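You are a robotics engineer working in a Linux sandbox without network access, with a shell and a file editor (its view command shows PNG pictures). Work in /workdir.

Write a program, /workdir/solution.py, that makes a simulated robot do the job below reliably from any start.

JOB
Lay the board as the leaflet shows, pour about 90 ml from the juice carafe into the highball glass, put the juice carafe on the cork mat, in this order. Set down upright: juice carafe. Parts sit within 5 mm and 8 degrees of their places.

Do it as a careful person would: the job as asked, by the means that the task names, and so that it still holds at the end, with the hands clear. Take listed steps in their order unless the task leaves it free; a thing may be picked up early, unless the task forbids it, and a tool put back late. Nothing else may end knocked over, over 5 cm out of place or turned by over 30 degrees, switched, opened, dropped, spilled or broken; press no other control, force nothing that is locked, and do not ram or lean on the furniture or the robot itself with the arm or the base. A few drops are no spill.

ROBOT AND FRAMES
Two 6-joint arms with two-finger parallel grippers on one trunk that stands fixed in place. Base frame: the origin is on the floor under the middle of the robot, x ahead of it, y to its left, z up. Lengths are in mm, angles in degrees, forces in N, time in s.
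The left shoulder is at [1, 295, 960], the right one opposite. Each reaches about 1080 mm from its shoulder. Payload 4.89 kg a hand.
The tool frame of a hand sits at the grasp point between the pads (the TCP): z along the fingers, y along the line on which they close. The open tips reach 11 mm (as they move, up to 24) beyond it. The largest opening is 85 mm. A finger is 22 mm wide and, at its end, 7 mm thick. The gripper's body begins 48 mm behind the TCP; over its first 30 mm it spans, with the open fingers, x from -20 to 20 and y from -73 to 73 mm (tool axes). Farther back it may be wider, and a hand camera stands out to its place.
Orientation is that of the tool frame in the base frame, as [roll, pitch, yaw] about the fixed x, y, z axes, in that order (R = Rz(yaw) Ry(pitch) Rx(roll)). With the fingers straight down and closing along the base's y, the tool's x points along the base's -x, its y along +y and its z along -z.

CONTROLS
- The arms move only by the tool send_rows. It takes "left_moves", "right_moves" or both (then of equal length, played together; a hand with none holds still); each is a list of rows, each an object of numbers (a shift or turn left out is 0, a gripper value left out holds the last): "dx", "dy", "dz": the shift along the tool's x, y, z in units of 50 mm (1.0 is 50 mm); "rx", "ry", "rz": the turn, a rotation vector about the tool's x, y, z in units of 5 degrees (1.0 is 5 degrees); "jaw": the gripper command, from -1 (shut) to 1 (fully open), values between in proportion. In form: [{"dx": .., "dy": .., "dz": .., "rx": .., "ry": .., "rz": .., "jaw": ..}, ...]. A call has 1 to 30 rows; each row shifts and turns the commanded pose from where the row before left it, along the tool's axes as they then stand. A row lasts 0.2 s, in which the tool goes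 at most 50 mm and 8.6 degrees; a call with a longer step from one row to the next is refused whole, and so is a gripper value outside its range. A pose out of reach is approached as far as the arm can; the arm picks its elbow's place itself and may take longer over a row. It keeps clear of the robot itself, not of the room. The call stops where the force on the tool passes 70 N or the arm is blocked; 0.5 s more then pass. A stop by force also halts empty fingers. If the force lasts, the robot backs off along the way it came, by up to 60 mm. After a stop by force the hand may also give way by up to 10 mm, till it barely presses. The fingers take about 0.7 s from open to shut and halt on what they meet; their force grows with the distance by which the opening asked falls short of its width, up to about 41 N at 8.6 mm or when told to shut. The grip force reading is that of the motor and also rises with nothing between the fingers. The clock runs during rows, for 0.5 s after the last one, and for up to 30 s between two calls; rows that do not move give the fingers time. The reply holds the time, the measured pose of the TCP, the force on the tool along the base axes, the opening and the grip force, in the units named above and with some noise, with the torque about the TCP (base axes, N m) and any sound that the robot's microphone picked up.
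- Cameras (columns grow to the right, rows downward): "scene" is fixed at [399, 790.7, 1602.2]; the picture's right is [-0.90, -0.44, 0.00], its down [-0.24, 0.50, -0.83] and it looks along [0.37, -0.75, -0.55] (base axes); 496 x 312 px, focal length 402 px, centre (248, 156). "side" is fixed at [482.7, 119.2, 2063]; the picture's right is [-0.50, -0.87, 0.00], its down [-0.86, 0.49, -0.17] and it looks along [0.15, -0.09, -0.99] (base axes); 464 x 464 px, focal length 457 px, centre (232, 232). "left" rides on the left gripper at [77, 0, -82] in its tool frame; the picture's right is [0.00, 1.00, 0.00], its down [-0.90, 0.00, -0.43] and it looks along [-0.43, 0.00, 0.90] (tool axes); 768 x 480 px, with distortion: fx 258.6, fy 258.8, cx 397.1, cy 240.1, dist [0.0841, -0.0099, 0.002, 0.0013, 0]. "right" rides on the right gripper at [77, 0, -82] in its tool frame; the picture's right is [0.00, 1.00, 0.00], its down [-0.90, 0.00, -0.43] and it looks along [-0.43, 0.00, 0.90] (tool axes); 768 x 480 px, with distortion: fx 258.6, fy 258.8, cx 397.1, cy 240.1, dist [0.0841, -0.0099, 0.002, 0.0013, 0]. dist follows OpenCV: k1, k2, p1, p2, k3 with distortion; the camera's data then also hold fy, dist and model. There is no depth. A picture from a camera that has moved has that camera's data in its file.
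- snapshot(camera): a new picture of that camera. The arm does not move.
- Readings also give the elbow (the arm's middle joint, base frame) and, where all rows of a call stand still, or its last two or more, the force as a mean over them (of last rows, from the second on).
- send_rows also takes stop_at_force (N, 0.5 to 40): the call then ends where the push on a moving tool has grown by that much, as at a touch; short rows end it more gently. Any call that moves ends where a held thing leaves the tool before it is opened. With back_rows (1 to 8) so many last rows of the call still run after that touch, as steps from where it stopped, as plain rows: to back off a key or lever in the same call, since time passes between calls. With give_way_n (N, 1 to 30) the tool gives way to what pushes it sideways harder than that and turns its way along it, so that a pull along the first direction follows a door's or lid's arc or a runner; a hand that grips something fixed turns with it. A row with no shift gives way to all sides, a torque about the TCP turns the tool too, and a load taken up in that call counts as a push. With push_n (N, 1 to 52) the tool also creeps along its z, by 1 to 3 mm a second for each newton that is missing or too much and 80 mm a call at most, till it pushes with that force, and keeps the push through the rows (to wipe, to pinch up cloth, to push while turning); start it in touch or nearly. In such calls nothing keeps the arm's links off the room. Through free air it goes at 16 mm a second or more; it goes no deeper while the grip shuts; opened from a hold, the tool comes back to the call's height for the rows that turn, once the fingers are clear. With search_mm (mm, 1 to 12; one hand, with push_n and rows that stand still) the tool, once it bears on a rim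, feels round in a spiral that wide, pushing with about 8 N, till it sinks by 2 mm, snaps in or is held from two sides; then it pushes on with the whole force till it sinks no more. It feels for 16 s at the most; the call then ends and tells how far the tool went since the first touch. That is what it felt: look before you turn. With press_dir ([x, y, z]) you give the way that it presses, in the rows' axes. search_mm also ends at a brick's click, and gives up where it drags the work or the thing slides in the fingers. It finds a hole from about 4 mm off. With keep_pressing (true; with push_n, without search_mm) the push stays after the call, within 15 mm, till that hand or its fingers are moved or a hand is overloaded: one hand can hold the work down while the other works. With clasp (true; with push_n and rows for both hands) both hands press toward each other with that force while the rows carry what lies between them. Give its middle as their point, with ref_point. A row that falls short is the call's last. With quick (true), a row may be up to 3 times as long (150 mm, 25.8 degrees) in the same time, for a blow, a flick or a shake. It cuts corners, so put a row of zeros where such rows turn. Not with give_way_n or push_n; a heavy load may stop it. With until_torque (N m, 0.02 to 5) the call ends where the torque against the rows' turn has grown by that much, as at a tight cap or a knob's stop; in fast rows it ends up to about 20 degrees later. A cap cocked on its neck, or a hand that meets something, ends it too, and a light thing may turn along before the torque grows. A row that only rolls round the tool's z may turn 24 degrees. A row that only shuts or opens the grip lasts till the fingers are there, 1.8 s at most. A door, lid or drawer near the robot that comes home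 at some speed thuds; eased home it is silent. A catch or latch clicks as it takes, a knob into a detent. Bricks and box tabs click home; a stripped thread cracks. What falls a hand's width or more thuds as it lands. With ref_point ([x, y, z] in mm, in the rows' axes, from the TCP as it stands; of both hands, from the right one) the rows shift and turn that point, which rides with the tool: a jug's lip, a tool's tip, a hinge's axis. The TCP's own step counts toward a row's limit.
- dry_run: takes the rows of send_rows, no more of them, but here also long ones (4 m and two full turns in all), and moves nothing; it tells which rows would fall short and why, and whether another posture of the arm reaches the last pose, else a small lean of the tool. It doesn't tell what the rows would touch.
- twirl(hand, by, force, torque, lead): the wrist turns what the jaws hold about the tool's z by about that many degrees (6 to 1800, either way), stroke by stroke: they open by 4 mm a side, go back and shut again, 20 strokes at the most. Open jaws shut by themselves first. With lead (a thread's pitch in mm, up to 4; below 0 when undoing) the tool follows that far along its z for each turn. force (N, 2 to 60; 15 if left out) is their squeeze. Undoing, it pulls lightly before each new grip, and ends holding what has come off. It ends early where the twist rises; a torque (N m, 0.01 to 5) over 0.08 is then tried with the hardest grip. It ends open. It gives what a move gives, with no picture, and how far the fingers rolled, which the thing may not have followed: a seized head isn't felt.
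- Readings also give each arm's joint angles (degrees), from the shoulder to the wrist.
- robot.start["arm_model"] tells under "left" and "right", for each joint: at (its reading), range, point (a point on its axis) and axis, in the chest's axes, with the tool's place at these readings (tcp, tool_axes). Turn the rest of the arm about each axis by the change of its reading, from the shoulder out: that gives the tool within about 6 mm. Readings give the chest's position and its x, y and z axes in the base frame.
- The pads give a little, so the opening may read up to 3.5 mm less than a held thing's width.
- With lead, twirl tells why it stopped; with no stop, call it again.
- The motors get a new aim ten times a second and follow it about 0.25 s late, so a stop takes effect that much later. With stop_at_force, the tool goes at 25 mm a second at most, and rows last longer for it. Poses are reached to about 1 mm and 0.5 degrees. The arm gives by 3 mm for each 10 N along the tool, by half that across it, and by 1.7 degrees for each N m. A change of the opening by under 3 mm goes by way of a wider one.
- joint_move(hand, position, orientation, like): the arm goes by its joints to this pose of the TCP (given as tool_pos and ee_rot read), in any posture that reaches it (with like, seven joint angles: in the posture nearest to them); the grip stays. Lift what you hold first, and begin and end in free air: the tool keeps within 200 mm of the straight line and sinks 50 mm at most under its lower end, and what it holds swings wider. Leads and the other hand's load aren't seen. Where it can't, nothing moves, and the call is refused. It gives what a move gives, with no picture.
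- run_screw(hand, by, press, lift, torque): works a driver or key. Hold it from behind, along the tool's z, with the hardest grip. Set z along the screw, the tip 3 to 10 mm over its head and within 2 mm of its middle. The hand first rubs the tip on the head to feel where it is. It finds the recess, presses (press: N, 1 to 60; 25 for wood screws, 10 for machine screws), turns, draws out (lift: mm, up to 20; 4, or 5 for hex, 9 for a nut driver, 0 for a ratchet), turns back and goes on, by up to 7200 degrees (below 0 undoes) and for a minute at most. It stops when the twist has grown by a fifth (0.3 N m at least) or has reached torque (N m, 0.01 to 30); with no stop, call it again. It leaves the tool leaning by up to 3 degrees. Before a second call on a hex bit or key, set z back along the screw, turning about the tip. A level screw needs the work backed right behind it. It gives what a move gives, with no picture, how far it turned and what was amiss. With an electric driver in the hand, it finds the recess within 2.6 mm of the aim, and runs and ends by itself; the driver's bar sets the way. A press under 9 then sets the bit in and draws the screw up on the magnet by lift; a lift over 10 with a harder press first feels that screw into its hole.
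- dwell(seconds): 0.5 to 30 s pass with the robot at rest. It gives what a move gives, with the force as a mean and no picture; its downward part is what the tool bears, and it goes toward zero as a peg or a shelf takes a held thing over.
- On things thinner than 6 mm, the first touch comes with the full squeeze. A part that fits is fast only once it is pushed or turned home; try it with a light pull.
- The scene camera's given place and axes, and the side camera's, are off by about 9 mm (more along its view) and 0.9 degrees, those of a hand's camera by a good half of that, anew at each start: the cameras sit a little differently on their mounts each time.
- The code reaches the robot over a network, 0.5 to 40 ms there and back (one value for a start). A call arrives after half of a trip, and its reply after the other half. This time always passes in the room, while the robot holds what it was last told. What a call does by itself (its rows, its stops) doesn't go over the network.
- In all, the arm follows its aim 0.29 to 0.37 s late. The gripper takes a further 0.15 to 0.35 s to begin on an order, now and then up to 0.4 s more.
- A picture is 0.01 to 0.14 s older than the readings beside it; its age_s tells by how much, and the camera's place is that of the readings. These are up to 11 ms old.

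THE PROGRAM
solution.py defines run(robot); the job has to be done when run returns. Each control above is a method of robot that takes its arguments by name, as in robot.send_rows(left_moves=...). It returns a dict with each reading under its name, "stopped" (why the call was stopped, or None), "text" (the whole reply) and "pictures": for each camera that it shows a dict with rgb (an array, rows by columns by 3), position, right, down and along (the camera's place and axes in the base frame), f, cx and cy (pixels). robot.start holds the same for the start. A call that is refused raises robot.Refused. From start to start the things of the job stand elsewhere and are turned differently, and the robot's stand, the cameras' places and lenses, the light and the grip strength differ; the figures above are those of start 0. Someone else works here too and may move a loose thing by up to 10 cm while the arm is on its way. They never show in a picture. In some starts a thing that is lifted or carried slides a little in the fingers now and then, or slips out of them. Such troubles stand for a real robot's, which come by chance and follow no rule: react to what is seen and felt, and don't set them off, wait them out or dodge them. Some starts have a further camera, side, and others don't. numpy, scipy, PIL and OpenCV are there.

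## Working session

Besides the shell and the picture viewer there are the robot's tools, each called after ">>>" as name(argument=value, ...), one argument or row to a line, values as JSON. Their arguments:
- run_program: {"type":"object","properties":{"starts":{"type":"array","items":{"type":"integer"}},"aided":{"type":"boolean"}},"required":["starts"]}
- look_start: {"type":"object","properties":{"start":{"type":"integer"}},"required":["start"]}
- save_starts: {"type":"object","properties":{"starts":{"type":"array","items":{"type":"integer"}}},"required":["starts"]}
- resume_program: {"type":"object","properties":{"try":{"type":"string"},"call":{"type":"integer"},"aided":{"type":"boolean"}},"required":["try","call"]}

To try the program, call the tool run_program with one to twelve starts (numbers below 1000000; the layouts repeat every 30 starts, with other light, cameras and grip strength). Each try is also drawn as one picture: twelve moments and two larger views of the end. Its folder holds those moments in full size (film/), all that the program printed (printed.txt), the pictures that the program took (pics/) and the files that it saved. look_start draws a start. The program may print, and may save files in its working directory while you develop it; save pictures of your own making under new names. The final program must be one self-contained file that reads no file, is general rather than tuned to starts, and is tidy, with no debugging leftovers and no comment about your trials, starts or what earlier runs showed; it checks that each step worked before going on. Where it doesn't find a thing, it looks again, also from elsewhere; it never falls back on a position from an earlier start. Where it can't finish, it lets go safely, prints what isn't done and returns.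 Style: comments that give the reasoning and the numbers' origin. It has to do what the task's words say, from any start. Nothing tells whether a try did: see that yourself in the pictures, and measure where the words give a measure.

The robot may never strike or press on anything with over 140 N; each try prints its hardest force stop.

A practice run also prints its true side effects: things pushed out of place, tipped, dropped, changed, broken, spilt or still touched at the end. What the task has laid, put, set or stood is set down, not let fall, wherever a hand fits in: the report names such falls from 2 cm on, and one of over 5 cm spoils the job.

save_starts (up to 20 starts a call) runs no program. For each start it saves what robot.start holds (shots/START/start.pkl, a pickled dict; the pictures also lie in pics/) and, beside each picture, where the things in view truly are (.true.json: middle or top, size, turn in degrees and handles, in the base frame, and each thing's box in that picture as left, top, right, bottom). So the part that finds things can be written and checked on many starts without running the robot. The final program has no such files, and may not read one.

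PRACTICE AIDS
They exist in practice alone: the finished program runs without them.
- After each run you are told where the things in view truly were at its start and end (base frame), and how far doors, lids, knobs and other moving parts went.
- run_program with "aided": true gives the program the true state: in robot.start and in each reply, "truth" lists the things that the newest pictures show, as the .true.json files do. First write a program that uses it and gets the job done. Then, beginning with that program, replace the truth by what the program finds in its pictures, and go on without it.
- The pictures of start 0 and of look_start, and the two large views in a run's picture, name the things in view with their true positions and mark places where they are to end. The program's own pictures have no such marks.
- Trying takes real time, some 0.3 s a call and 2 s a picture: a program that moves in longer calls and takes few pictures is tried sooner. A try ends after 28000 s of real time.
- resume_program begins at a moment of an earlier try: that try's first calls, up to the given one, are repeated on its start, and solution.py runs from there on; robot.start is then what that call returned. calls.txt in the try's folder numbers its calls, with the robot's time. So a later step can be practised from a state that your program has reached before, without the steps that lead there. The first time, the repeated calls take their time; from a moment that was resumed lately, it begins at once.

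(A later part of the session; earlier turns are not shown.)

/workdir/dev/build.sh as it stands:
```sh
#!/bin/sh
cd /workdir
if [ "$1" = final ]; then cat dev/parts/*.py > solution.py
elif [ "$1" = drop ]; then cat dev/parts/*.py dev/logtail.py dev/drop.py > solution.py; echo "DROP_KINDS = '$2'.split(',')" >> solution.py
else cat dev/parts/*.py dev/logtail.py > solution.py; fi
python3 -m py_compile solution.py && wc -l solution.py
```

```bash
cd /workdir; cat dev/parts/8*
```

```text
# ---------------------------------------------------------------- the job

STEPS = {                        # in their order: the thing that is handled, and what is asked
    "glass": ("glass", "the highball glass into its recess"),
    "ice": ("cube", "the ice cubes into the glass"),
    "wedge": ("wedge", "the orange wedge onto the rim"),
    "ramekin": ("ramekin", "the ramekin into its recess"),
    "straw": ("straw", "the straw into the groove"),
    "juice": ("carafe", "90 ml of juice into the glass"),
    "carafe": ("carafe", "the carafe onto the cork mat"),
}
PATIENCE = 14                    # parts of a step, failed or not, that one thing may take

LIP_SHORT, LIP_OVER = 19.0, 14.0     # the lip pours from here, short of the glass's axis and over its rim
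# The carafe's tilt against the level of the juice that stays in it.
TILTS, LEVELS = (79.6, 74.6, 69.6, 58.6), (28.0, 45.0, 61.0, 92.0)
ML_PER_MM = np.pi * CARAFE_BORE ** 2 / 1000


def mouth_of(glass, yaw):
    """The frame in the middle of the glass's rim; its x is the way the juice is to go."""
    return placed(*glass.pose[:3, 3] + ROUND["glass"][1] * UP, yaw)


def pouring(mouth, tilt):
    """The carafe's pose at a tilt.

    Till the juice nears the lip, the carafe keeps higher and farther back, clear of the glass."""
    early = max(56.0 - tilt, 0.0)
    lip = shift(-LIP_SHORT - early ** 2 / 55, 0, LIP_OVER + min(1.2 * early, 40.0))
    return mouth @ lip @ turn("y", tilt) @ shift(-SPOUT, 0, -ROUND["carafe"][1])


def cost_of(plans):
    return min((plan.cost for plan in plans if plan), default=np.inf)


class Job:
    def __init__(self, robot):
        self.arms = Arms(robot)
        self.room = Room(self.arms)
        self.eyes = Eyes(self.room)
        self.planner = Planner(self.room)
        self.setbacks = (Failed, robot.Refused)
        self.taken, self.foreseen, self.cup_moved, self.ice_fell = {}, set(), False, False
        self.full_level, self.poured, self.extra_tilt = None, 0.0, 0.0

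    # ---- where things belong

    def places(self, kind):
        """What the thing goes on, and the poses there that are equally right."""
        around = [turn("z", yaw) for yaw in range(0, 360, 180 if kind in ("wedge", "straw") else 15)]
        base = self.room.the({"cube": "glass", "wedge": "glass", "carafe": "mat"}.get(kind, "board"))
        if kind == "wedge":
            place = on_rim(base, yaw_of(self.room.the("board").pose) + 180)
        else:
            # The fingers do not fit into the glass: a cube is let go 10 mm into its mouth.
            place = base.pose @ shift(*{"glass": (*GLASS_SEAT, SEAT), "ramekin": (*RAMEKIN_SEAT, SEAT),
                                        "straw": (*GROOVE, SEAT + STRAW_R), "carafe": (0, 0, MAT[2]),
                                        "cube": (0, 0, ROUND["glass"][1] - 10)}[kind])
        return base, [place @ each for each in around]

    def in_place(self, thing):
        pose, place = thing.pose, self.places(thing.kind)[1][0]
        askew = abs(wrapped(yaw_of(pose) - yaw_of(place), 180)) * (thing.kind not in ROUND)
        # The groove holds the straw to 3.5 mm, and it is seen to no better than that along its length.
        leeway = 7.0 if thing.kind == "straw" and abs(between(place, pose)[1:3, 3]).max() < 3.5 else 4.0
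        return thing.in_hand is None and length(pose[:3, 3] - place[:3, 3]) < leeway and askew < 6.0

    def done(self, step):
        if step == "ice":
            return self.eyes.expected["cube"] == 0
        if step == "juice":
            return self.poured > POUR_ML - 7
        try:
            return self.in_place(self.room.the(step))
        except Failed:
            return False

    def destination(self, thing):
        name = thing.in_hand is None and posture(thing.kind, thing.pose)
        if name == "upturned wedge":
            rolled = turn("x", -HOLDS[name].roll)
            return self.planner.onto(thing, self.planner.free_spots(thing, rolled, self.planner.within_both, 5))
        if name == "lying wedge":
            return self.to_other_hand(thing)
        if thing.kind == "carafe" and not self.done("juice"):
            return self.over_glass(thing)
        base, goals = self.places(thing.kind)
        return self.planner.onto(thing, goals, [base])

    # ---- taking and letting go

    def grip(self, hand):
        """The hand's grip as it is now, after whatever slides were seen."""
        return self.taken[hand]._replace(pose=np.linalg.inv(self.room.held[hand].in_hand))

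    def has_swung(self, hand):
        return length(turn_of(self.room.held[hand].in_hand @ self.taken[hand].pose)) > 1.0

    def holding(self, hand, hold):
        opening = self.arms.opening(hand)
        return max(hold.width - 3.5, hold.squeeze + 0.8) < opening < hold.width + 2.1

    def check_load(self, hand):
        """Take a picture, and see from it how the load sits: it may have slid in the fingers."""
        view, kind = self.eyes.snap(hand), self.room.held[hand].kind
        if not self.holding(hand, self.taken[hand].hold):
            raise Failed(f"the {kind} left the fingers")
        # A cube has room to spare in the glass's mouth; the straw cannot slide and still be held.
        pivot = self.taken[hand].hold.height * UP
        if kind not in ("cube", "straw") and not self.eyes.sees_load(hand, view, pivot):
            print(f"The {kind} does not show well in the fingers.")
        return view

    def take(self, hand, thing, grip, tool):
        """Feel the way in to the tool's pose and shut the fingers; back out if either fails."""
        arms = self.arms
        if arms.feel(hand, tool, 5.0, 3.0) and length(between(arms.pose(hand), tool)[:3, 3]) > 2.5:
            why = f"the fingers met something on their way round the {thing.kind}"
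        else:
            arms.jaws(hand, grip.hold.squeeze)
            arms.rest(hand, 1)
            if self.holding(hand, grip.hold):
                self.room.held[hand], self.taken[hand], self.extra_tilt = thing, grip, 0.0
                thing.in_hand = np.linalg.inv(grip.pose)
                return
            why = f"the fingers shut to {arms.opening(hand):.0f} mm, which is not the {thing.kind}"
            arms.jaws(hand, grip.hold.before)
        arms.move(hand, [backed(tool)], GENTLE)
        raise Failed(why)

    def let_go(self, hand, back=STAND_OFF):
        thing, self.room.held[hand] = self.room.held[hand], None
        thing.pose, thing.in_hand = self.arms.pose(hand) @ thing.in_hand, None
        self.arms.jaws(hand, self.taken[hand].hold.after)
        self.arms.move(hand, [backed(self.arms.aim[hand], back)], GENTLE)

    def pick(self, thing, plan):
        arms, room, eyes, hand, hold = self.arms, self.room, self.eyes, plan.hand, plan.grip.hold
        room.park(other(hand))
        arms.jaws(hand, hold.before)
        room.go(hand, backed(thing.pose @ plan.symmetry @ plan.grip.pose))
        eyes.confirm(thing, hand, [eyes.snap(hand)])
        tool = thing.pose @ plan.symmetry @ plan.grip.pose
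        if self.planner.reaching(hand, thing, thing.pose, tool, hold)[0] == np.inf:
            raise Failed(f"the {thing.kind} lies otherwise than the grip was chosen for")
        arms.move(hand, [backed(tool, STAND_OFF - 10)], GENTLE)
        try:
            self.take(hand, thing, plan.grip, tool)
        except Failed:
            self.planner.misses[id(plan.grip)] += 1
            eyes.search(thing, hand)
            raise
        arms.move(hand, [raised(arms.aim[hand], hold.lift)], (7.0, 3.0))

    def choose(self, hand, destination):
        """The goal of the destination that suits the hand best, with the grip that it has."""
        thing, grip, here = self.room.held[hand], self.grip(hand), self.arms.aim[hand]
        options = [(cost + steps_between(here, goal @ grip.pose, QUICK) / 80, goal)
                   for cost, goal in destination(hand, grip)]
        for _, goal in cheapest(options, 8):
            if self.room.route(hand, here, raised(goal @ grip.pose, grip.hold.lift), grip.hold.width, thing):
                return goal
        return None

    def carry_over(self, hand, goal):
        self.room.go(hand, raised(goal @ self.grip(hand).pose, self.taken[hand].hold.lift))
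        return self.check_load(hand)

    def set_aside(self, hand, spot=None):
        """Stand what the hand holds on the bare counter; failing that, lay it there as it hangs."""
        arms, thing, hold = self.arms, self.room.held[hand], self.taken[hand].hold
        if spot is None:
            hanging = spin(turn_of(arms.aim[hand] @ thing.in_hand))
            for attitude in (turn("x", -hold.roll), hanging):
                spots = self.planner.free_spots(thing, attitude, arms.aim[hand][:2, 3], 5)
                if spot is None and spots:
                    spot = self.choose(hand, self.planner.onto(thing, spots))
        if spot is None:
            raise Failed(f"there is no free spot for the {thing.kind}")
        self.carry_over(hand, spot)
        tool = spot @ self.grip(hand).pose
        arms.move(hand, [raised(tool, min(hold.lift, 20))], GENTLE)
        arms.feel(hand, raised(tool, -12))
        self.let_go(hand)
        thing.pose = spot
        self.eyes.confirm(thing, hand, [self.eyes.snap(hand)])

    def lower(self, hand, goal):
        """Lower the load onto its place; if it lands on an edge, try a little to each side."""
        arms, thing = self.arms, self.room.held[hand]
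        # How far over its place a thing can first touch, and how high it may be let go: with the
        # straw the fingertips meet the board first, and with a wedge that has rolled, the rim.
        edge, slack = {"wedge": (NOTCH, 10.0), "cube": (10.0, 3.0), "straw": (10.0, 14.0),
                       "carafe": (6.0, 8.0)}.get(thing.kind, (BOARD[2] - SEAT, 4.0))
        sides = ([(x, 0, 0) for x in (2.5, -2.5, 5, -5)] if thing.kind == "wedge"
                 else [*ring(2.2, 0, 6), *ring(4.4, 0, 10)])
        for aside in [(0, 0, 0), *sides]:
            tool = goal @ shift(*aside) @ self.grip(hand).pose
            arms.move(hand, [raised(tool, edge + 12)], GENTLE)
            touched = arms.feel(hand, raised(tool, 0 if thing.kind == "cube" else -12))
            self.check_load(hand)
            height = (arms.pose(hand) @ thing.in_hand)[2, 3] - goal[2, 3]
            if height < slack and (touched or thing.kind == "cube"):
                return
            arms.move(hand, [raised(tool, edge + 12)], GENTLE)
            if not touched:
                break
        arms.move(hand, [raised(tool, self.taken[hand].hold.lift)], GENTLE)
        self.set_aside(hand)        # to be seen and taken afresh
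        raise Failed(f"the {thing.kind} ended {height:.0f} mm over its place")

    def put(self, hand):
        """Set what the hand holds on its place, and see that it is there."""
        room, eyes, thing = self.room, self.eyes, self.room.held[hand]
        base, goal = self.places(thing.kind)[0], self.choose(hand, self.destination(thing))
        if goal is None:
            return self.set_aside(hand)
        on_base = between(base.pose, goal)
        eyes.confirm(base, hand, [self.carry_over(hand, goal)])
        if not self.planner.onto(thing, [base.pose @ on_base], [base])(hand, self.grip(hand)):
            raise Failed(f"the {thing.kind} has shifted in the fingers")
        self.lower(hand, base.pose @ on_base)
        self.let_go(hand)
        thing.pose = base.pose @ on_base
        if thing.kind == "cube":    # it was let go inside the mouth, and cannot jam in the glass
            room.things.remove(thing)
            eyes.expected["cube"] -= 1
        eyes.confirm(base if thing.kind == "cube" else thing, hand, [eyes.snap(hand)])

    # ---- a wedge that lies on its side

    def to_other_hand(self, thing):
        """The destination that holds a lying wedge up for the other hand to take by its peel."""
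        def destination(hand, grip):
            inward = -np.sign(self.arms.base[hand][1])
            tools = [placed(x, -inward * y, COUNTER + z, inward * yaw) @ leaning((lean, 0), 0)
                     for x, y, z, yaw, lean in product((480, 580), (-40, 40), (200,), (70, 90), (40, 55))]
            costs = self.planner.in_and_out(hand, tools, grip.hold.after, 0, (), self.room.besides(thing))
            goals = [tool @ np.linalg.inv(grip.pose) for tool in tools]
            takers = self.takers(other(hand), thing)
            costs += [self.receiving(other(hand), takers, goal, tool)[0] for goal, tool in zip(goals, tools)]
            return [(cost, raised(goal, -grip.hold.lift)) for cost, goal in zip(costs, goals) if cost < np.inf]
        return destination

    def takers(self, hand, thing):
        """The grips by the peel with which this hand can seat the wedge, each with that cost."""
        base, goals = self.places("wedge")
        onto = self.planner.onto(thing, goals, [base])
        return [Grip(grip.hold, symmetry @ grip.pose, grip.cost + cost) for grip in grips_of("wedge")
                for cost, _ in cheapest(onto(hand, grip), 1) for symmetry, _ in symmetries("wedge")]

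    def receiving(self, hand, grips, wedge, giver):
        """The cost and the grip with which the hand best takes the wedge from the giving tool."""
        if not grips:
            return np.inf, None
        tools = [wedge @ grip.pose for grip in grips]
        opening = HOLDS["wedge"].before
        gaps = self.room.gap_between_arms(hand, tools, opening, giver, HOLDS["lying wedge"].after)
        costs = self.planner.in_and_out(hand, tools, opening, 0, (), self.room.besides(self.room.the("wedge")))
        costs = np.where(gaps > 3, costs + [grip.cost for grip in grips], np.inf)
        return costs.min(), grips[costs.argmin()]

    def hand_over(self, giver):
        arms, room, taker, thing = self.arms, self.room, other(giver), self.room.held[giver]
        room.park(taker)
        goal = self.choose(giver, self.to_other_hand(thing))
        if goal is None:
            return self.set_aside(giver)
        self.carry_over(giver, goal)
        wedge = arms.pose(giver) @ thing.in_hand
        cost, grip = self.receiving(taker, self.takers(taker, thing), wedge, arms.aim[giver])
        if cost == np.inf:
            raise Failed("the wedge has shifted out of the other hand's reach")
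        tool = wedge @ grip.pose
        arms.jaws(taker, grip.hold.before)
        room.go(taker, backed(tool))
        arms.move(taker, [backed(tool, 30)], GENTLE)
        self.take(taker, thing, grip, tool)
        room.held[giver] = None
        arms.jaws(giver, 76)
        for hand in (giver, taker):
            arms.move(hand, [backed(arms.aim[hand], 50)], GENTLE)
        room.park(giver)

    # ---- pouring

    def over_glass(self, thing):
        """The destination that stands the carafe beside the glass, where it can tip to pour."""
        glass, away = self.room.the("glass"), yaw_of(self.room.the("board").pose) + 180
        # The carafe keeps 70 degrees or more from the wedge's side of the rim.
        mouths = [mouth_of(glass, away + off) for off in range(-110, 111, 10)]
        mat, on_mat = self.places("carafe")

        def destination(hand, grip):
            # The hand leans back from the spout; its camera then sees the juice from under the rim.
            if grip.pose[0, 2] < 0.2 or grip.pose[0, 0] > 0:
                return []
            load = Thing("carafe", thing.pose, np.linalg.inv(grip.pose))
            costs = np.max([self.room.crowding(hand, [pouring(mouth, tilt) @ grip.pose for mouth in mouths],
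                                               grip.hold.width, load, [glass], self.room.besides(thing))
                            for tilt in (0, 25, 50, 65, 80)], 0)
            onward = min([TIGHT] + [cost for cost, _ in self.planner.onto(thing, on_mat, [mat])(hand, grip)])
            return [(cost + onward, raised(pouring(mouth, 0), -grip.hold.lift))
                    for cost, mouth in zip(costs, mouths) if cost < np.inf]
        return destination

    def gauge(self, hand, mouth):
        """Hold the carafe plumb, and tell from its level how much has been poured.

        Glare or the red glass behind it can spoil a reading, so it is read from three sides."""
        arms, carafe, levels = self.arms, self.room.held[hand], []
        for yaw in (0, 18, -18, 0, 36, -36, 0):
            tool = pouring(mouth, 0) @ turn("z", yaw) @ self.grip(hand).pose
            free = yaw == 0 or self.room.crowding(hand, tool, arms.opening(hand), carafe)[0] < 0.6
            if free and len(levels) < 3:
                arms.move(hand, [tool], GENTLE, upright=True)
                arms.rest(hand, 4)
                view = self.check_load(hand).of_load()
                pose = arms.pose(hand) @ carafe.in_hand
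                if pose[2, 2] > cos(2.0):       # else the picture only showed that it has swung
                    levels += filter(None, [juice_level(pose, view)])
        if not levels:
            raise Failed("the level of the juice does not show")
        self.full_level = self.full_level or np.median(levels)
        self.poured = (self.full_level - np.median(levels)) * ML_PER_MM

    def tilt_for(self, poured):
        return np.interp(self.full_level - poured / ML_PER_MM, LEVELS, TILTS)

    def tip(self, hand, mouth, first, second, step):
        """Tip the carafe about its lip from one tilt to another, by so many degrees a row."""
        def tools(tilts):
            return [pouring(mouth, tilt) @ self.grip(hand).pose for tilt in tilts]

        self.arms.move(hand, tools([first]), GENTLE, upright=first == 0)
        tilts = np.linspace(first, second, int(abs(second - first) / step) + 2)[1:]
        why = self.arms.follow(hand, tools(tilts))
        if why:
            self.arms.move(hand, tools((40, 20, 0)), GENTLE)
            raise Failed(f"the pour was stopped: {why}")

    def pour(self, hand):
        """Tip the carafe until no more than the juice that is to stay can stay in it."""
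        glass = self.room.the("glass")
        goal = self.choose(hand, self.over_glass(self.room.held[hand]))
        if goal is not None:        # the carafe hides the glass, but not the board that holds it
            self.eyes.confirm(self.room.the("board"), hand, [self.carry_over(hand, goal)])
        # A carafe that has swung, or slid so far that it would, is set down and taken afresh.
        slid = self.grip(hand).pose[2, 3] - self.taken[hand].pose[2, 3]
        if goal is None or slid > 10 or self.has_swung(hand):
            return self.set_aside(hand)
        mouth = mouth_of(glass, yaw_of(goal))
        self.gauge(hand, mouth)
        if not self.done("juice"):
            dry = self.tilt_for(self.poured) - 6.5      # up to here none runs out
            self.tip(hand, mouth, 0, dry, 3.0)
            self.check_load(hand)
            # A swing is seen only to 3 degrees, and what is poured too much cannot be taken back.
            last = self.tilt_for(POUR_ML) + (-3.0 if self.has_swung(hand) else self.extra_tilt)
            self.tip(hand, mouth, dry, last, 0.45)
            self.arms.rest(hand, 15)
            self.tip(hand, mouth, last, 0, 3.0)
            self.gauge(hand, mouth)
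            self.extra_tilt += min(self.tilt_for(POUR_ML) - self.tilt_for(self.poured), 2.0)
        print(f"Poured {self.poured:.0f} ml.")

    # ---- the steps in their order

    def relay(self, thing, plan):
        self.pick(thing, plan)
        self.set_aside(plan.hand, plan.goal)

    def poke(self, ways):
        """Feel along the cheapest of the ways with shut fingers; say whether anything stopped them."""
        if not ways:
            return False
        _, hand, *tools = cheapest(ways, 1)[0]
        self.room.park(other(hand))
        self.arms.jaws(hand, 0)
        self.room.go(hand, backed(tools[0]))
        stopped = any(self.arms.feel(hand, tool, 4.0, 3.0) for tool in tools)
        self.arms.move(hand, [backed(self.arms.aim[hand])], GENTLE)
        return stopped

    def make_way(self, thing, kinds, hindrance):
        """Move a neighbour of the thing or its place, if that lowers a cost enough; say if so."""
        room, now = self.room, hindrance()
        ends = np.vstack([thing.surface(), apply(self.places(thing.kind)[1][0], SURFACE[thing.kind])])
        for neighbour in room.besides(thing) if now > TIGHT else []:
            if neighbour.kind not in kinds or neighbour.distance(ends).min() > 120:
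                continue
            if self.cup_moved if neighbour.kind == "cup" else self.in_place(neighbour):
                continue
            room.things.remove(neighbour)
            hinders = hindrance() + 1.0 < now
            room.things.append(neighbour)
            aside = hinders and self.planner.out_of_the_way(neighbour, hindrance)
            if cost_of([aside]) + 0.5 < now:
                self.pick(neighbour, aside)
                self.cup_moved |= neighbour.kind == "cup"
                self.set_aside(aside.hand, aside.goal)
                return True
        return False

    def fetch_forward(self, thing):
        """Free a thing or move it to a better spot now, if the garnished glass would box it in."""
        room, planner, glass = self.room, self.planner, self.room.the("glass")
        self.make_way(thing, ["cup"], lambda: cost_of(planner.takes(thing, thing.pose)))
        now, glass.pose = glass.pose, self.places("glass")[1][0]
        garnish = [Thing("wedge", self.places("wedge")[1][0])] * (thing.kind not in ("cube", "wedge"))
        room.things += garnish
        later = cost_of(planner.takes(thing, thing.pose))
        spots = later > TIGHT and planner.waiting_spots(thing, self.destination(thing))
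        room.things, glass.pose = [each for each in room.things if each not in garnish], now
        plan = spots and planner.halfway(thing, spots)
        if cost_of([plan]) + 1.0 < later:
            self.relay(thing, plan)

    def fetch(self, kind):
        """Pick up a thing of that kind; if no grip takes it to its place, first make that possible."""
        planner = self.planner
        for thing in sorted(self.room.all(kind), key=lambda thing: length(thing.pose[:2, 3])):
            destination = self.destination(thing)
            plan = planner.direct(thing, thing.pose, destination)
            if cost_of([plan]) < TIGHT:
                return self.pick(thing, plan)

        def taking():
            return cost_of(planner.takes(thing, thing.pose))

        def whole_way():
            return cost_of([planner.direct(thing, thing.pose, destination)])

        if self.make_way(thing, HOLDS, taking) or self.make_way(thing, HOLDS, whole_way):
            return None
        spots = taking() < np.inf and planner.waiting_spots(thing, destination)
        halfway = spots and planner.halfway(thing, spots)
        if cost_of([halfway]) + 1.5 < cost_of([plan]):
            return self.relay(thing, halfway)
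        if plan is None:
            if kind not in ROUND:
                self.poke(planner.nudges(thing))
            self.eyes.search(thing)
            raise Failed(f"no grip took the {kind} from where it lay")
        return self.pick(thing, plan)

    def advance(self, step):
        """Do the next part of a step."""
        kind = STEPS[step][0]
        for hand, load in self.room.held.items():
            if load and (load.kind != kind or self.taken[hand].hold is HOLDS["upturned wedge"]):
                return self.set_aside(hand)
            if load and self.taken[hand].hold is HOLDS["lying wedge"]:
                return self.hand_over(hand)
            if load:
                return self.pour(hand) if step == "juice" else self.put(hand)
        for thing in list(self.room.things) if step == "glass" else []:
            if thing.kind in ("cube", "wedge", "ramekin", "straw", "carafe") and thing not in self.foreseen:
                self.fetch_forward(thing)
                self.foreseen.add(thing)
        return self.fetch(kind)

    def feel_for_ice(self):
        """The cubes stand on one another in the glass, so all are in if the topmost can be felt."""
        glass = self.room.the("glass")
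        into_top = apply(glass.pose, (GLASS_FLOOR + CUBES * CUBE - 8) * UP)
        if self.poke(self.planner.probes(into_top, glass)):
            self.eyes.expected["cube"] = 0
        self.ice_fell = False

    def catch_up(self):
        """Notice a load that has slipped out, and find whatever is missing."""
        for hand, load in self.room.held.items():
            if load and not self.holding(hand, self.taken[hand].hold):
                self.let_go(hand, back=0)
                load.pose = placed(*load.pose[:2, 3], COUNTER)
                self.ice_fell |= load.kind == "cube"
                self.eyes.search(load, hand)
        if self.ice_fell and self.eyes.missing() == ["cube"]:       # it may have fallen into the glass
            if self.room.all("cube"):
                return
            self.feel_for_ice()
        if self.eyes.missing():
            for hand in filter(self.room.held.get, HANDS):
                self.set_aside(hand)
            self.eyes.survey()

    def work(self):
        """Go on with the first step that is not done, until all are or one has taken too long."""
        tries, step, reviewed = Counter(), "glass", set()
        while tries[step] < PATIENCE * (2 if step in ("ice", "juice") else 1):
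            tries[step] += 1
            try:
                self.catch_up()
                step = next((step for step in STEPS if not self.done(step)), None)
                # The laid board is looked over once before the pour and once at the end.
                if step in ("juice", None) and step not in reviewed:
                    reviewed.add(step)
                    self.eyes.review(self.room.the("glass"))
                elif step:
                    self.advance(step)
                else:
                    return
            except self.setbacks as why:
                print(f"Once more: {why}.")
                self.arms.rest(HANDS[0], 4)
            except Lost as why:
                print(f"Giving up: {why}.")
                return

    def finish(self):
        """Set down what is still held, clear the hands away, and say what is left undone."""
        for hand in sorted(HANDS, key=lambda hand: not self.room.held[hand]):
            with suppress(*self.setbacks):
                if self.room.held[hand]:
                    self.set_aside(hand)
            with suppress(*self.setbacks):
                if self.room.held[hand]:        # no way to a free spot: onto what is under it
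                    self.arms.feel(hand, raised(self.arms.aim[hand], -250), step=4.0)
                    self.let_go(hand)
                self.room.park(hand)
        undone = [text for step, (_, text) in STEPS.items() if not self.done(step)]
        print("Not done: " + "; ".join(undone) + "." if undone else "All steps are done.")


def run(robot):
    job = Job(robot)
    try:
        job.work()
    finally:
        job.finish()
```

```bash
cd /workdir; cat dev/endpics.py; cat dev/endcheck.py; ls runs | tail -10; printf "351 729 28\n355 767 -26\n75 708 -69\n357 703 -252\n263 696 -34\n133 774 93\n344 773 -50\n" | python3 dev/endpics.py
```

```text
exec(open('/workdir/dev/lib.py').read())
import json
# stdin: start gx gy cx cy ; for each try the glass before and after the pour, with height marks on the near wall (40,50 .. 110 mm)
def view(f):
    p=json.load(open(f[:-3]+'json')); p['rgb']=cv2.imread(f)[:,:,::-1].copy(); return View(Camera(p),p)
def tile(v,kind,xyz,marks,text):
    P=fit(kind,placed(*xyz),[v],(),(1.,.3)).pose if kind=='glass' else placed(*xyz); c=P[:3,3]+70*UP
    d=(c-v.eye())/length(c-v.eye()); r=np.cross(d,UP); r/=length(r); u=np.cross(r,d)
    X,Y=np.meshgrid(np.linspace(-48,48,150),np.linspace(88,-72,250))
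    im=v.at(np.uint8(np.clip(bgr(v)/np.exp(v.camera.white[::-1])*215,0,255)),c+X[...,None]*r+Y[...,None]*u).copy()
    n=-d*[1,1,0]/length(d[:2])
    for z in marks:
        for a in range(-60,61,12):
            q=P[:3,3]+27.3*(cos(a)*n+sin(a)*r)+z*UP-v.eye(); q=v.eye()+q*length(c-v.eye())/(q@d)-c
            cv2.circle(im,(int(round((q@r+48)/96*149)),int(round((88-q@u)/160*249))),1,(0,255,0),-1)
    cv2.putText(im,text,(3,14),0,.5,(255,0,0),2); return im
ims=[]
for l in sys.stdin:
    s,gx,gy=map(int,l.split()[:3]); F=sorted(glob.glob(rundir(s)+'/pics/*.png'))
    g=np.array([gx,gy,960.]); V=[view(f) for f in F[-3:]]
    v=max(V,key=lambda v:length((v.eye()-g)[:2])/(v.eye()[2]-1060))
    ims.append(tile(v,'glass',g,(88,98,108),str(s)))
while len(ims)%5: ims.append(0*ims[0])
cv2.imwrite('/workdir/v/show.png',cv2.resize(np.vstack([np.hstack(ims[i:i+5]) for i in range(0,len(ims),5)]),None,fx=1.6,fy=1.6,interpolation=cv2.INTER_CUBIC))
import sys,numpy as np
# start bx by byaw gx gy wx wy wyaw rx ry sx sy syaw cx cy mx my
for l in sys.stdin:
    if not l.strip(): continue
    s,bx,by,a,gx,gy,wx,wy,wa,rx,ry,sx,sy,sa,cx,cy,mx,my=map(float,l.split())
    f=lambda x,y,u,v:abs((x-bx+1j*(y-by))*np.exp(-1j*np.radians(a))-u-1j*v); w=lambda d:abs((d+90)%180-90)
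    print('%d glass %.1f wedge %.1f/%.0f° ramekin %.1f straw %.1f/%.0f° carafe %.1f'%(s,f(gx,gy,-50,16),f(wx,wy,-78,16),w(wa-a),f(rx,ry,62,16),f(sx,sy,0,-46),w(sa-a),np.hypot(cx-mx,cy-my)))
039_start75
039_start78
040_start351
041_start133
041_start263
041_start344
041_start351
041_start355
041_start357
041_start75
```

View /workdir/v/show.png

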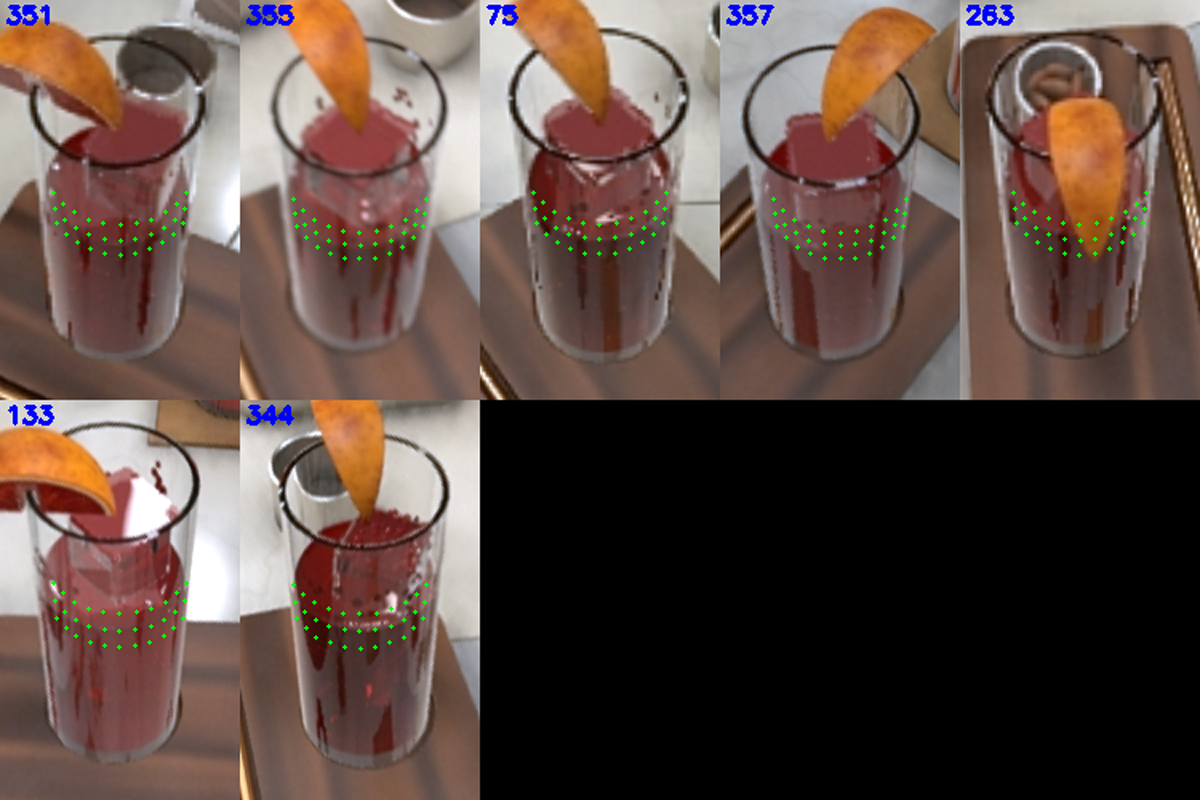

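```bash
cd /workdir; sed -i 's/TILTS, LEVELS = (79.6, 74.6, 69.6, 58.6)/TILTS, LEVELS = (79.2, 74.2, 69.2, 58.2)/' dev/parts/8_job.py; grep -n "TILTS, LEVELS" dev/parts/8_job.py; dev/build.sh final; awk 'length>112' solution.py | wc -l; grep -n -i "truth\|open(\|pickle\|debug\|trial\|imwrite" solution.py; cp solution.py dev/final_v2.py; rm -rf dev/parts_v2; cp -r dev/parts dev/parts_v2; df -h /workdir | tail -1
```

```text
18:TILTS, LEVELS = (79.2, 74.2, 69.2, 58.2), (28.0, 45.0, 61.0, 92.0)
2209 solution.py
0
/dev/vda        252G   12G   70G  14% /
```

>>> run_program(
  starts=[360,361,362,363,364,365,366,367,368,369],
)

```text
start 360: the program ran to its end; ended at 613 s after 320 calls; force stops 0; side effects: none; picture: runs/042_start360/film.png
truly, at the start (base frame, mm): serving board middle [723.0, -27.0, 956.0], turned 149.0 degrees; highball glass middle [522.0, -51.0, 1017.0], turned 94.0 degrees; large ice cube middle [687.0, 155.0, 959.0], turned -164.0 degrees; large ice cube middle [1006.0, 347.0, 959.0], turned 108.0 degrees; large ice cube middle [643.0, 320.0, 959.0], turned 91.0 degrees; large ice cube middle [761.0, 176.0, 959.0], turned 111.0 degrees; notched orange wedge middle [848.0, 139.0, 983.0], turned -93.0 degrees; almond ramekin middle [540.0, -216.0, 962.0], turned -157.0 degrees; copper straw middle [908.0, -49.0, 965.0], turned -89.0 degrees; juice carafe middle [840.0, -203.0, 1018.0], turned 65.0 degrees; cork mat top [720.0, -260.0, 950.0], turned -90.0 degrees; rocks glass middle [510.0, 110.0, 1002.0], turned -79.0 degrees
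truly, at the end (base frame, mm): serving board middle [723.0, -27.0, 956.0], turned 149.0 degrees; highball glass middle [759.0, -66.0, 1032.0], turned 63.0 degrees; large ice cube middle [759.0, -66.0, 986.0], turned 164.0 degrees; large ice cube middle [760.0, -67.0, 1070.0], turned 74.0 degrees; large ice cube middle [763.0, -65.0, 1014.0], turned 59.0 degrees; large ice cube middle [755.0, -67.0, 1042.0], turned 75.0 degrees; notched orange wedge middle [783.0, -79.0, 1103.0], turned -31.0 degrees; almond ramekin middle [662.0, -10.0, 977.0], turned 172.0 degrees; copper straw middle [746.0, 14.0, 964.0], turned -30.0 degrees; juice carafe middle [720.0, -260.0, 1023.0], turned 2.0 degrees; cork mat top [720.0, -260.0, 950.0], turned -90.0 degrees
Once more: the cube did not show where it had been.
Once more: the straw did not show where it had been.
Poured 84 ml.
Once more: the carafe did not show where it had been.
All steps are done.

start 361: the program ran to its end; ended at 684 s after 354 calls; force stops 0; side effects: none; picture: runs/042_start361/film.png
truly, at the start (base frame, mm): serving board middle [713.0, 92.0, 956.0], turned -101.0 degrees; highball glass middle [542.0, -187.0, 1017.0], turned 90.0 degrees; large ice cube middle [982.0, 288.0, 959.0], turned -131.0 degrees; large ice cube middle [561.0, 357.0, 959.0], turned -172.0 degrees; large ice cube middle [737.0, 261.0, 959.0], turned 86.0 degrees; large ice cube middle [570.0, 270.0, 959.0], turned 127.0 degrees; notched orange wedge middle [851.0, 170.0, 983.0], turned -102.0 degrees; almond ramekin middle [589.0, -398.0, 962.0], turned 164.0 degrees; copper straw middle [865.0, -31.0, 965.0], turned -85.0 degrees; juice carafe middle [741.0, -95.0, 1018.0], turned -41.0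 degrees; cork mat top [720.0, -260.0, 950.0], turned -90.0 degrees; rocks glass middle [510.0, 110.0, 1002.0], turned -79.0 degrees
truly, at the end (base frame, mm): serving board middle [713.0, 92.0, 956.0], turned -101.0 degrees; highball glass middle [740.0, 138.0, 1032.0], turned 34.0 degrees; large ice cube middle [738.0, 142.0, 1070.0], turned -177.0 degrees; large ice cube middle [739.0, 134.0, 1014.0], turned 139.0 degrees; large ice cube middle [733.0, 139.0, 1042.0], turned 62.0 degrees; large ice cube middle [743.0, 141.0, 986.0], turned 107.0 degrees; notched orange wedge middle [744.0, 165.0, 1103.0], turned -101.0 degrees; almond ramekin middle [716.0, 28.0, 977.0], turned 93.0 degrees; copper straw middle [667.0, 102.0, 964.0], turned -101.0 degrees; juice carafe middle [719.0, -259.0, 1023.0], turned 8.0 degrees; cork mat top [720.0, -260.0, 950.0], turned -90.0 degrees
Poured 55 ml.
The carafe does not show well in the fingers.
Poured 91 ml.
Once more: the mat did not show where it had been.
All steps are done.

start 362: the program ran to its end; ended at 661 s after 322 calls; force stops 0; side effects: none; picture: runs/042_start362/film.png
truly, at the start (base frame, mm): serving board middle [663.0, -40.0, 956.0], turned 91.0 degrees; highball glass middle [532.0, -517.0, 1017.0], turned 52.0 degrees; large ice cube middle [767.0, 64.0, 959.0], turned 153.0 degrees; large ice cube middle [970.0, 142.0, 959.0], turned -63.0 degrees; large ice cube middle [955.0, 259.0, 959.0], turned -68.0 degrees; large ice cube middle [761.0, 208.0, 963.0], turned 114.0 degrees; notched orange wedge middle [841.0, 92.0, 951.0], turned 1.0 degrees; almond ramekin middle [808.0, -46.0, 962.0], turned -128.0 degrees; copper straw middle [803.0, -211.0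, 965.0], turned -53.0 degrees; juice carafe middle [634.0, -296.0, 1018.0], turned -176.0 degrees; cork mat top [720.0, -410.0, 950.0], turned -90.0 degrees; rocks glass middle [510.0, -40.0, 1002.0], turned -79.0 degrees
truly, at the end (base frame, mm): serving board middle [663.0, -40.0, 956.0], turned 91.0 degrees; highball glass middle [649.0, -91.0, 1032.0], turned 126.0 degrees; large ice cube middle [654.0, -91.0, 986.0], turned 119.0 degrees; large ice cube middle [650.0, -89.0, 1042.0], turned -119.0 degrees; large ice cube middle [648.0, -91.0, 1070.0], turned -135.0 degrees; large ice cube middle [651.0, -88.0, 1014.0], turned 89.0 degrees; notched orange wedge middle [650.0, -118.0, 1103.0], turned -90.0 degrees; almond ramekin middle [646.0, 21.0, 977.0], turned -143.0 degrees; copper straw middle [709.0, -41.0, 964.0], turned -89.0 degrees; juice carafe middle [720.0, -410.0, 1023.0], turned -31.0 degrees; cork mat top [720.0, -410.0, 950.0], turned -90.0 degrees
Poured 85 ml.
Once more: the carafe did not show where it had been.
All steps are done.

start 363: the program ran to its end; ended at 571 s after 292 calls; force stops 0; side effects: none; picture: runs/042_start363/film.png
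truly, at the start (base frame, mm): serving board middle [714.0, 6.0, 956.0], turned -179.0 degrees; highball glass middle [555.0, -392.0, 1017.0], turned 35.0 degrees; large ice cube middle [967.0, 211.0, 959.0], turned 144.0 degrees; large ice cube middle [748.0, 241.0, 959.0], turned 55.0 degrees; large ice cube middle [740.0, 164.0, 959.0], turned 100.0 degrees; large ice cube middle [655.0, 401.0, 959.0], turned 64.0 degrees; notched orange wedge middle [832.0, 139.0, 983.0], turned -104.0 degrees; almond ramekin middle [888.0, -229.0, 962.0], turned 123.0 degrees; copper straw middle [890.0, 10.0, 965.0], turned -81.0 degrees; juice carafe middle [607.0, -177.0, 1018.0], turned 150.0 degrees; cork mat top [720.0, -260.0, 950.0], turned -90.0 degrees; rocks glass middle [510.0, 110.0, 1002.0], turned -79.0 degrees
truly, at the end (base frame, mm): serving board middle [714.0, 6.0, 956.0], turned -179.0 degrees; highball glass middle [765.0, -9.0, 1032.0], turned 36.0 degrees; large ice cube middle [768.0, -9.0, 1070.0], turned 91.0 degrees; large ice cube middle [768.0, -8.0, 1042.0], turned 31.0 degrees; large ice cube middle [763.0, -6.0, 986.0], turned 75.0 degrees; large ice cube middle [767.0, -7.0, 1014.0], turned 30.0 degrees; notched orange wedge middle [792.0, -9.0, 1103.0], turned -180.0 degrees; almond ramekin middle [653.0, -10.0, 977.0], turned 78.0 degrees; copper straw middle [714.0, 52.0, 964.0], turned 1.0 degrees; juice carafe middle [720.0, -258.0, 1023.0], turned 44.0 degrees; cork mat top [720.0, -260.0, 950.0], turned -90.0 degrees
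Poured 87 ml.
Once more: the mat did not show where it had been.
All steps are done.

start 364: the program ran to its end; ended at 609 s after 303 calls; force stops 0; side effects: none; picture: runs/042_start364/film.png
truly, at the start (base frame, mm): serving board middle [727.0, 25.0, 956.0], turned -168.0 degrees; highball glass middle [475.0, -174.0, 1017.0], turned 15.0 degrees; large ice cube middle [707.0, 177.0, 959.0], turned -125.0 degrees; large ice cube middle [849.0, 248.0, 959.0], turned 92.0 degrees; large ice cube middle [719.0, 236.0, 959.0], turned -23.0 degrees; large ice cube middle [608.0, 313.0, 959.0], turned -47.0 degrees; notched orange wedge middle [833.0, 159.0, 951.0], turned -111.0 degrees; almond ramekin middle [634.0, -154.0, 962.0], turned -177.0 degrees; copper straw middle [890.0, 30.0, 965.0], turned -90.0 degrees; juice carafe middle [757.0, -122.0, 1018.0], turned 71.0 degrees; cork mat top [720.0, -260.0, 950.0], turned -90.0 degrees; rocks glass middle [510.0, 110.0, 1002.0], turned -79.0 degrees
truly, at the end (base frame, mm): serving board middle [727.0, 25.0, 956.0], turned -168.0 degrees; highball glass middle [780.0, 20.0, 1032.0], turned 28.0 degrees; large ice cube middle [777.0, 26.0, 1014.0], turned -158.0 degrees; large ice cube middle [781.0, 18.0, 1070.0], turned 117.0 degrees; large ice cube middle [780.0, 20.0, 1042.0], turned -64.0 degrees; large ice cube middle [783.0, 15.0, 986.0], turned -78.0 degrees; notched orange wedge middle [807.0, 26.0, 1103.0], turned -168.0 degrees; almond ramekin middle [669.0, -4.0, 977.0], turned 164.0 degrees; copper straw middle [718.0, 70.0, 964.0], turned 12.0 degrees; juice carafe middle [720.0, -261.0, 1023.0], turned -28.0 degrees; cork mat top [720.0, -260.0, 950.0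], turned -90.0 degrees
The carafe does not show well in the fingers.
Poured 87 ml.
Once more: the carafe did not show where it had been.
All steps are done.

start 365: the program ran to its end; ended at 572 s after 290 calls; force stops 0; side effects: none; picture: runs/042_start365/film.png
truly, at the start (base frame, mm): serving board middle [770.0, -12.0, 956.0], turned -99.0 degrees; highball glass middle [630.0, -26.0, 1017.0], turned -112.0 degrees; large ice cube middle [756.0, 227.0, 959.0], turned 48.0 degrees; large ice cube middle [544.0, 213.0, 959.0], turned 130.0 degrees; large ice cube middle [634.0, 298.0, 959.0], turned -88.0 degrees; large ice cube middle [638.0, 214.0, 959.0], turned 49.0 degrees; notched orange wedge middle [858.0, 172.0, 983.0], turned -79.0 degrees; almond ramekin middle [509.0, -239.0, 962.0], turned -96.0 degrees; copper straw middle [917.0, 60.0, 965.0], turned -86.0 degrees; juice carafe middle [606.0, -128.0, 1018.0], turned -53.0 degrees; cork mat top [720.0, -260.0, 950.0], turned -90.0 degrees; rocks glass middle [510.0, 110.0, 1002.0], turned -79.0 degrees
truly, at the end (base frame, mm): serving board middle [770.0, -12.0, 956.0], turned -99.0 degrees; highball glass middle [793.0, 36.0, 1032.0], turned -90.0 degrees; large ice cube middle [794.0, 35.0, 1070.0], turned 37.0 degrees; large ice cube middle [794.0, 37.0, 986.0], turned 142.0 degrees; large ice cube middle [794.0, 36.0, 1042.0], turned -144.0 degrees; large ice cube middle [792.0, 36.0, 1014.0], turned 37.0 degrees; notched orange wedge middle [797.0, 64.0, 1103.0], turned -98.0 degrees; almond ramekin middle [777.0, -74.0, 977.0], turned -150.0 degrees; copper straw middle [725.0, -5.0, 964.0], turned 82.0 degrees; juice carafe middle [719.0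, -261.0, 1023.0], turned -165.0 degrees; cork mat top [720.0, -260.0, 950.0], turned -90.0 degrees
Poured 86 ml.
Once more: the carafe did not show where it had been.
All steps are done.

start 366: the program ran to its end; ended at 766 s after 366 calls; force stops 0; side effects: none; picture: runs/042_start366/film.png
truly, at the start (base frame, mm): serving board middle [735.0, -77.0, 956.0], turned -79.0 degrees; highball glass middle [477.0, -128.0, 1017.0], turned -147.0 degrees; large ice cube middle [559.0, 273.0, 959.0], turned -145.0 degrees; large ice cube middle [674.0, 145.0, 959.0], turned -3.0 degrees; large ice cube middle [593.0, 210.0, 959.0], turned 128.0 degrees; large ice cube middle [984.0, 274.0, 959.0], turned -133.0 degrees; notched orange wedge middle [894.0, 179.0, 951.0], turned 93.0 degrees; almond ramekin middle [571.0, -259.0, 962.0], turned -180.0 degrees; copper straw middle [861.0, -93.0, 965.0], turned -93.0 degrees; juice carafe middle [582.0, -105.0, 1018.0], turned -63.0 degrees; cork mat top [720.0, -310.0, 950.0], turned -90.0 degrees; rocks glass middle [510.0, 60.0, 1002.0], turned -79.0 degrees
truly, at the end (base frame, mm): serving board middle [735.0, -77.0, 956.0], turned -79.0 degrees; highball glass middle [740.0, -23.0, 1032.0], turned 164.0 degrees; large ice cube middle [741.0, -21.0, 986.0], turned -139.0 degrees; large ice cube middle [741.0, -22.0, 1042.0], turned -20.0 degrees; large ice cube middle [742.0, -26.0, 1014.0], turned 132.0 degrees; large ice cube middle [740.0, -29.0, 1070.0], turned 176.0 degrees; notched orange wedge middle [735.0, 4.0, 1103.0], turned -81.0 degrees; almond ramekin middle [763.0, -134.0, 977.0], turned 145.0 degrees; copper straw middle [689.0, -86.0, 964.0], turned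 -79.0 degrees; juice carafe middle [720.0, -311.0, 1023.0], turned -163.0 degrees; cork mat top [720.0, -310.0, 950.0], turned -90.0 degrees
Once more: the left arm stopped on its way: stopped in row 10 (left hand): the held thing left the tool; the commanded pose is now the measured one.
Once more: the glass did not show where it had been.
Once more: the fingers shut to 0 mm, which is not the ramekin.
Poured 93 ml.
All steps are done.

start 367: the program ran to its end; ended at 597 s after 306 calls; force stops 0; side effects: none; picture: runs/042_start367/film.png
truly, at the start (base frame, mm): serving board middle [772.0, -196.0, 956.0], turned -90.0 degrees; highball glass middle [508.0, -516.0, 1017.0], turned -80.0 degrees; large ice cube middle [626.0, 42.0, 959.0], turned -49.0 degrees; large ice cube middle [735.0, 72.0, 959.0], turned -158.0 degrees; large ice cube middle [841.0, 94.0, 959.0], turned -75.0 degrees; large ice cube middle [498.0, -219.0, 959.0], turned 157.0 degrees; notched orange wedge middle [818.0, 3.0, 983.0], turned -59.0 degrees; almond ramekin middle [873.0, -417.0, 962.0], turned 6.0 degrees; copper straw middle [882.0, -117.0, 965.0], turned -98.0 degrees; juice carafe middle [574.0, -306.0, 1018.0], turned 151.0 degrees; cork mat top [720.0, -410.0, 950.0], turned -90.0 degrees; rocks glass middle [510.0, -40.0, 1002.0], turned -79.0 degrees
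truly, at the end (base frame, mm): serving board middle [772.0, -196.0, 956.0], turned -90.0 degrees; highball glass middle [789.0, -147.0, 1032.0], turned -156.0 degrees; large ice cube middle [787.0, -142.0, 1014.0], turned -30.0 degrees; large ice cube middle [789.0, -147.0, 1042.0], turned 163.0 degrees; large ice cube middle [785.0, -145.0, 1070.0], turned -46.0 degrees; large ice cube middle [791.0, -146.0, 986.0], turned -166.0 degrees; notched orange wedge middle [789.0, -119.0, 1103.0], turned -89.0 degrees; almond ramekin middle [789.0, -258.0, 977.0], turned -25.0 degrees; copper straw middle [727.0, -196.0, 964.0], turned -90.0 degrees; juice carafe middle [720.0, -409.0, 1023.0], turned 165.0 degrees; cork mat top [720.0, -410.0, 950.0], turned -90.0 degrees
Once more: the straw did not show where it had been.
Poured 86 ml.
All steps are done.

start 368: the program ran to its end; ended at 555 s after 288 calls; force stops 0; side effects: none; picture: runs/042_start368/film.png
truly, at the start (base frame, mm): serving board middle [686.0, -32.0, 956.0], turned 179.0 degrees; highball glass middle [457.0, -182.0, 1017.0], turned 109.0 degrees; large ice cube middle [653.0, 259.0, 959.0], turned 75.0 degrees; large ice cube middle [681.0, 140.0, 959.0], turned 115.0 degrees; large ice cube middle [915.0, 106.0, 959.0], turned 37.0 degrees; large ice cube middle [887.0, 245.0, 959.0], turned -136.0 degrees; notched orange wedge middle [789.0, 123.0, 983.0], turned -59.0 degrees; almond ramekin middle [703.0, -148.0, 962.0], turned 173.0 degrees; copper straw middle [853.0, -18.0, 965.0], turned -99.0 degrees; juice carafe middle [833.0, -198.0, 1018.0], turned 164.0 degrees; cork mat top [720.0, -260.0, 950.0], turned -90.0 degrees; rocks glass middle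 [510.0, 110.0, 1002.0], turned -79.0 degrees
truly, at the end (base frame, mm): serving board middle [686.0, -32.0, 956.0], turned 179.0 degrees; highball glass middle [738.0, -48.0, 1032.0], turned 62.0 degrees; large ice cube middle [736.0, -53.0, 1014.0], turned 11.0 degrees; large ice cube middle [739.0, -42.0, 986.0], turned 99.0 degrees; large ice cube middle [738.0, -50.0, 1070.0], turned 14.0 degrees; large ice cube middle [739.0, -44.0, 1042.0], turned -167.0 degrees; notched orange wedge middle [765.0, -48.0, 1103.0], turned -2.0 degrees; almond ramekin middle [624.0, -47.0, 977.0], turned 171.0 degrees; copper straw middle [688.0, 13.0, 964.0], turned -1.0 degrees; juice carafe middle [720.0, -261.0, 1023.0], turned 153.0 degrees; cork mat top [720.0, -260.0, 950.0], turned -90.0 degrees
Poured 88 ml.
All steps are done.

start 369: the program ran to its end; ended at 586 s after 301 calls; force stops 0; side effects: none; picture: runs/042_start369/film.png
truly, at the start (base frame, mm): serving board middle [723.0, -136.0, 956.0], turned -77.0 degrees; highball glass middle [555.0, -328.0, 1017.0], turned 5.0 degrees; large ice cube middle [820.0, 303.0, 963.0], turned -89.0 degrees; large ice cube middle [656.0, 120.0, 959.0], turned 98.0 degrees; large ice cube middle [813.0, 253.0, 963.0], turned -96.0 degrees; large ice cube middle [643.0, 271.0, 959.0], turned 113.0 degrees; notched orange wedge middle [791.0, 64.0, 983.0], turned -118.0 degrees; almond ramekin middle [568.0, -215.0, 962.0], turned 115.0 degrees; copper straw middle [894.0, -54.0, 965.0], turned -72.0 degrees; juice carafe middle [884.0, -220.0, 1018.0], turned 105.0 degrees; cork mat top [720.0, -360.0, 950.0], turned -90.0 degrees; rocks glass middle [510.0, 10.0, 1002.0],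 turned -79.0 degrees
truly, at the end (base frame, mm): serving board middle [723.0, -136.0, 956.0], turned -77.0 degrees; highball glass middle [728.0, -83.0, 1032.0], turned 3.0 degrees; large ice cube middle [726.0, -80.0, 1070.0], turned -63.0 degrees; large ice cube middle [731.0, -83.0, 986.0], turned 57.0 degrees; large ice cube middle [727.0, -82.0, 1042.0], turned -61.0 degrees; large ice cube middle [725.0, -88.0, 1014.0], turned 115.0 degrees; notched orange wedge middle [722.0, -56.0, 1103.0], turned -77.0 degrees; almond ramekin middle [753.0, -192.0, 977.0], turned 113.0 degrees; copper straw middle [678.0, -146.0, 964.0], turned -77.0 degrees; juice carafe middle [718.0, -361.0, 1023.0], turned 134.0 degrees; cork mat top [720.0, -360.0, 950.0], turned -90.0 degrees
Once more: the glass did not show where it had been.
Poured 92 ml.
Once more: the carafe did not show where it had been.
All steps are done.
```

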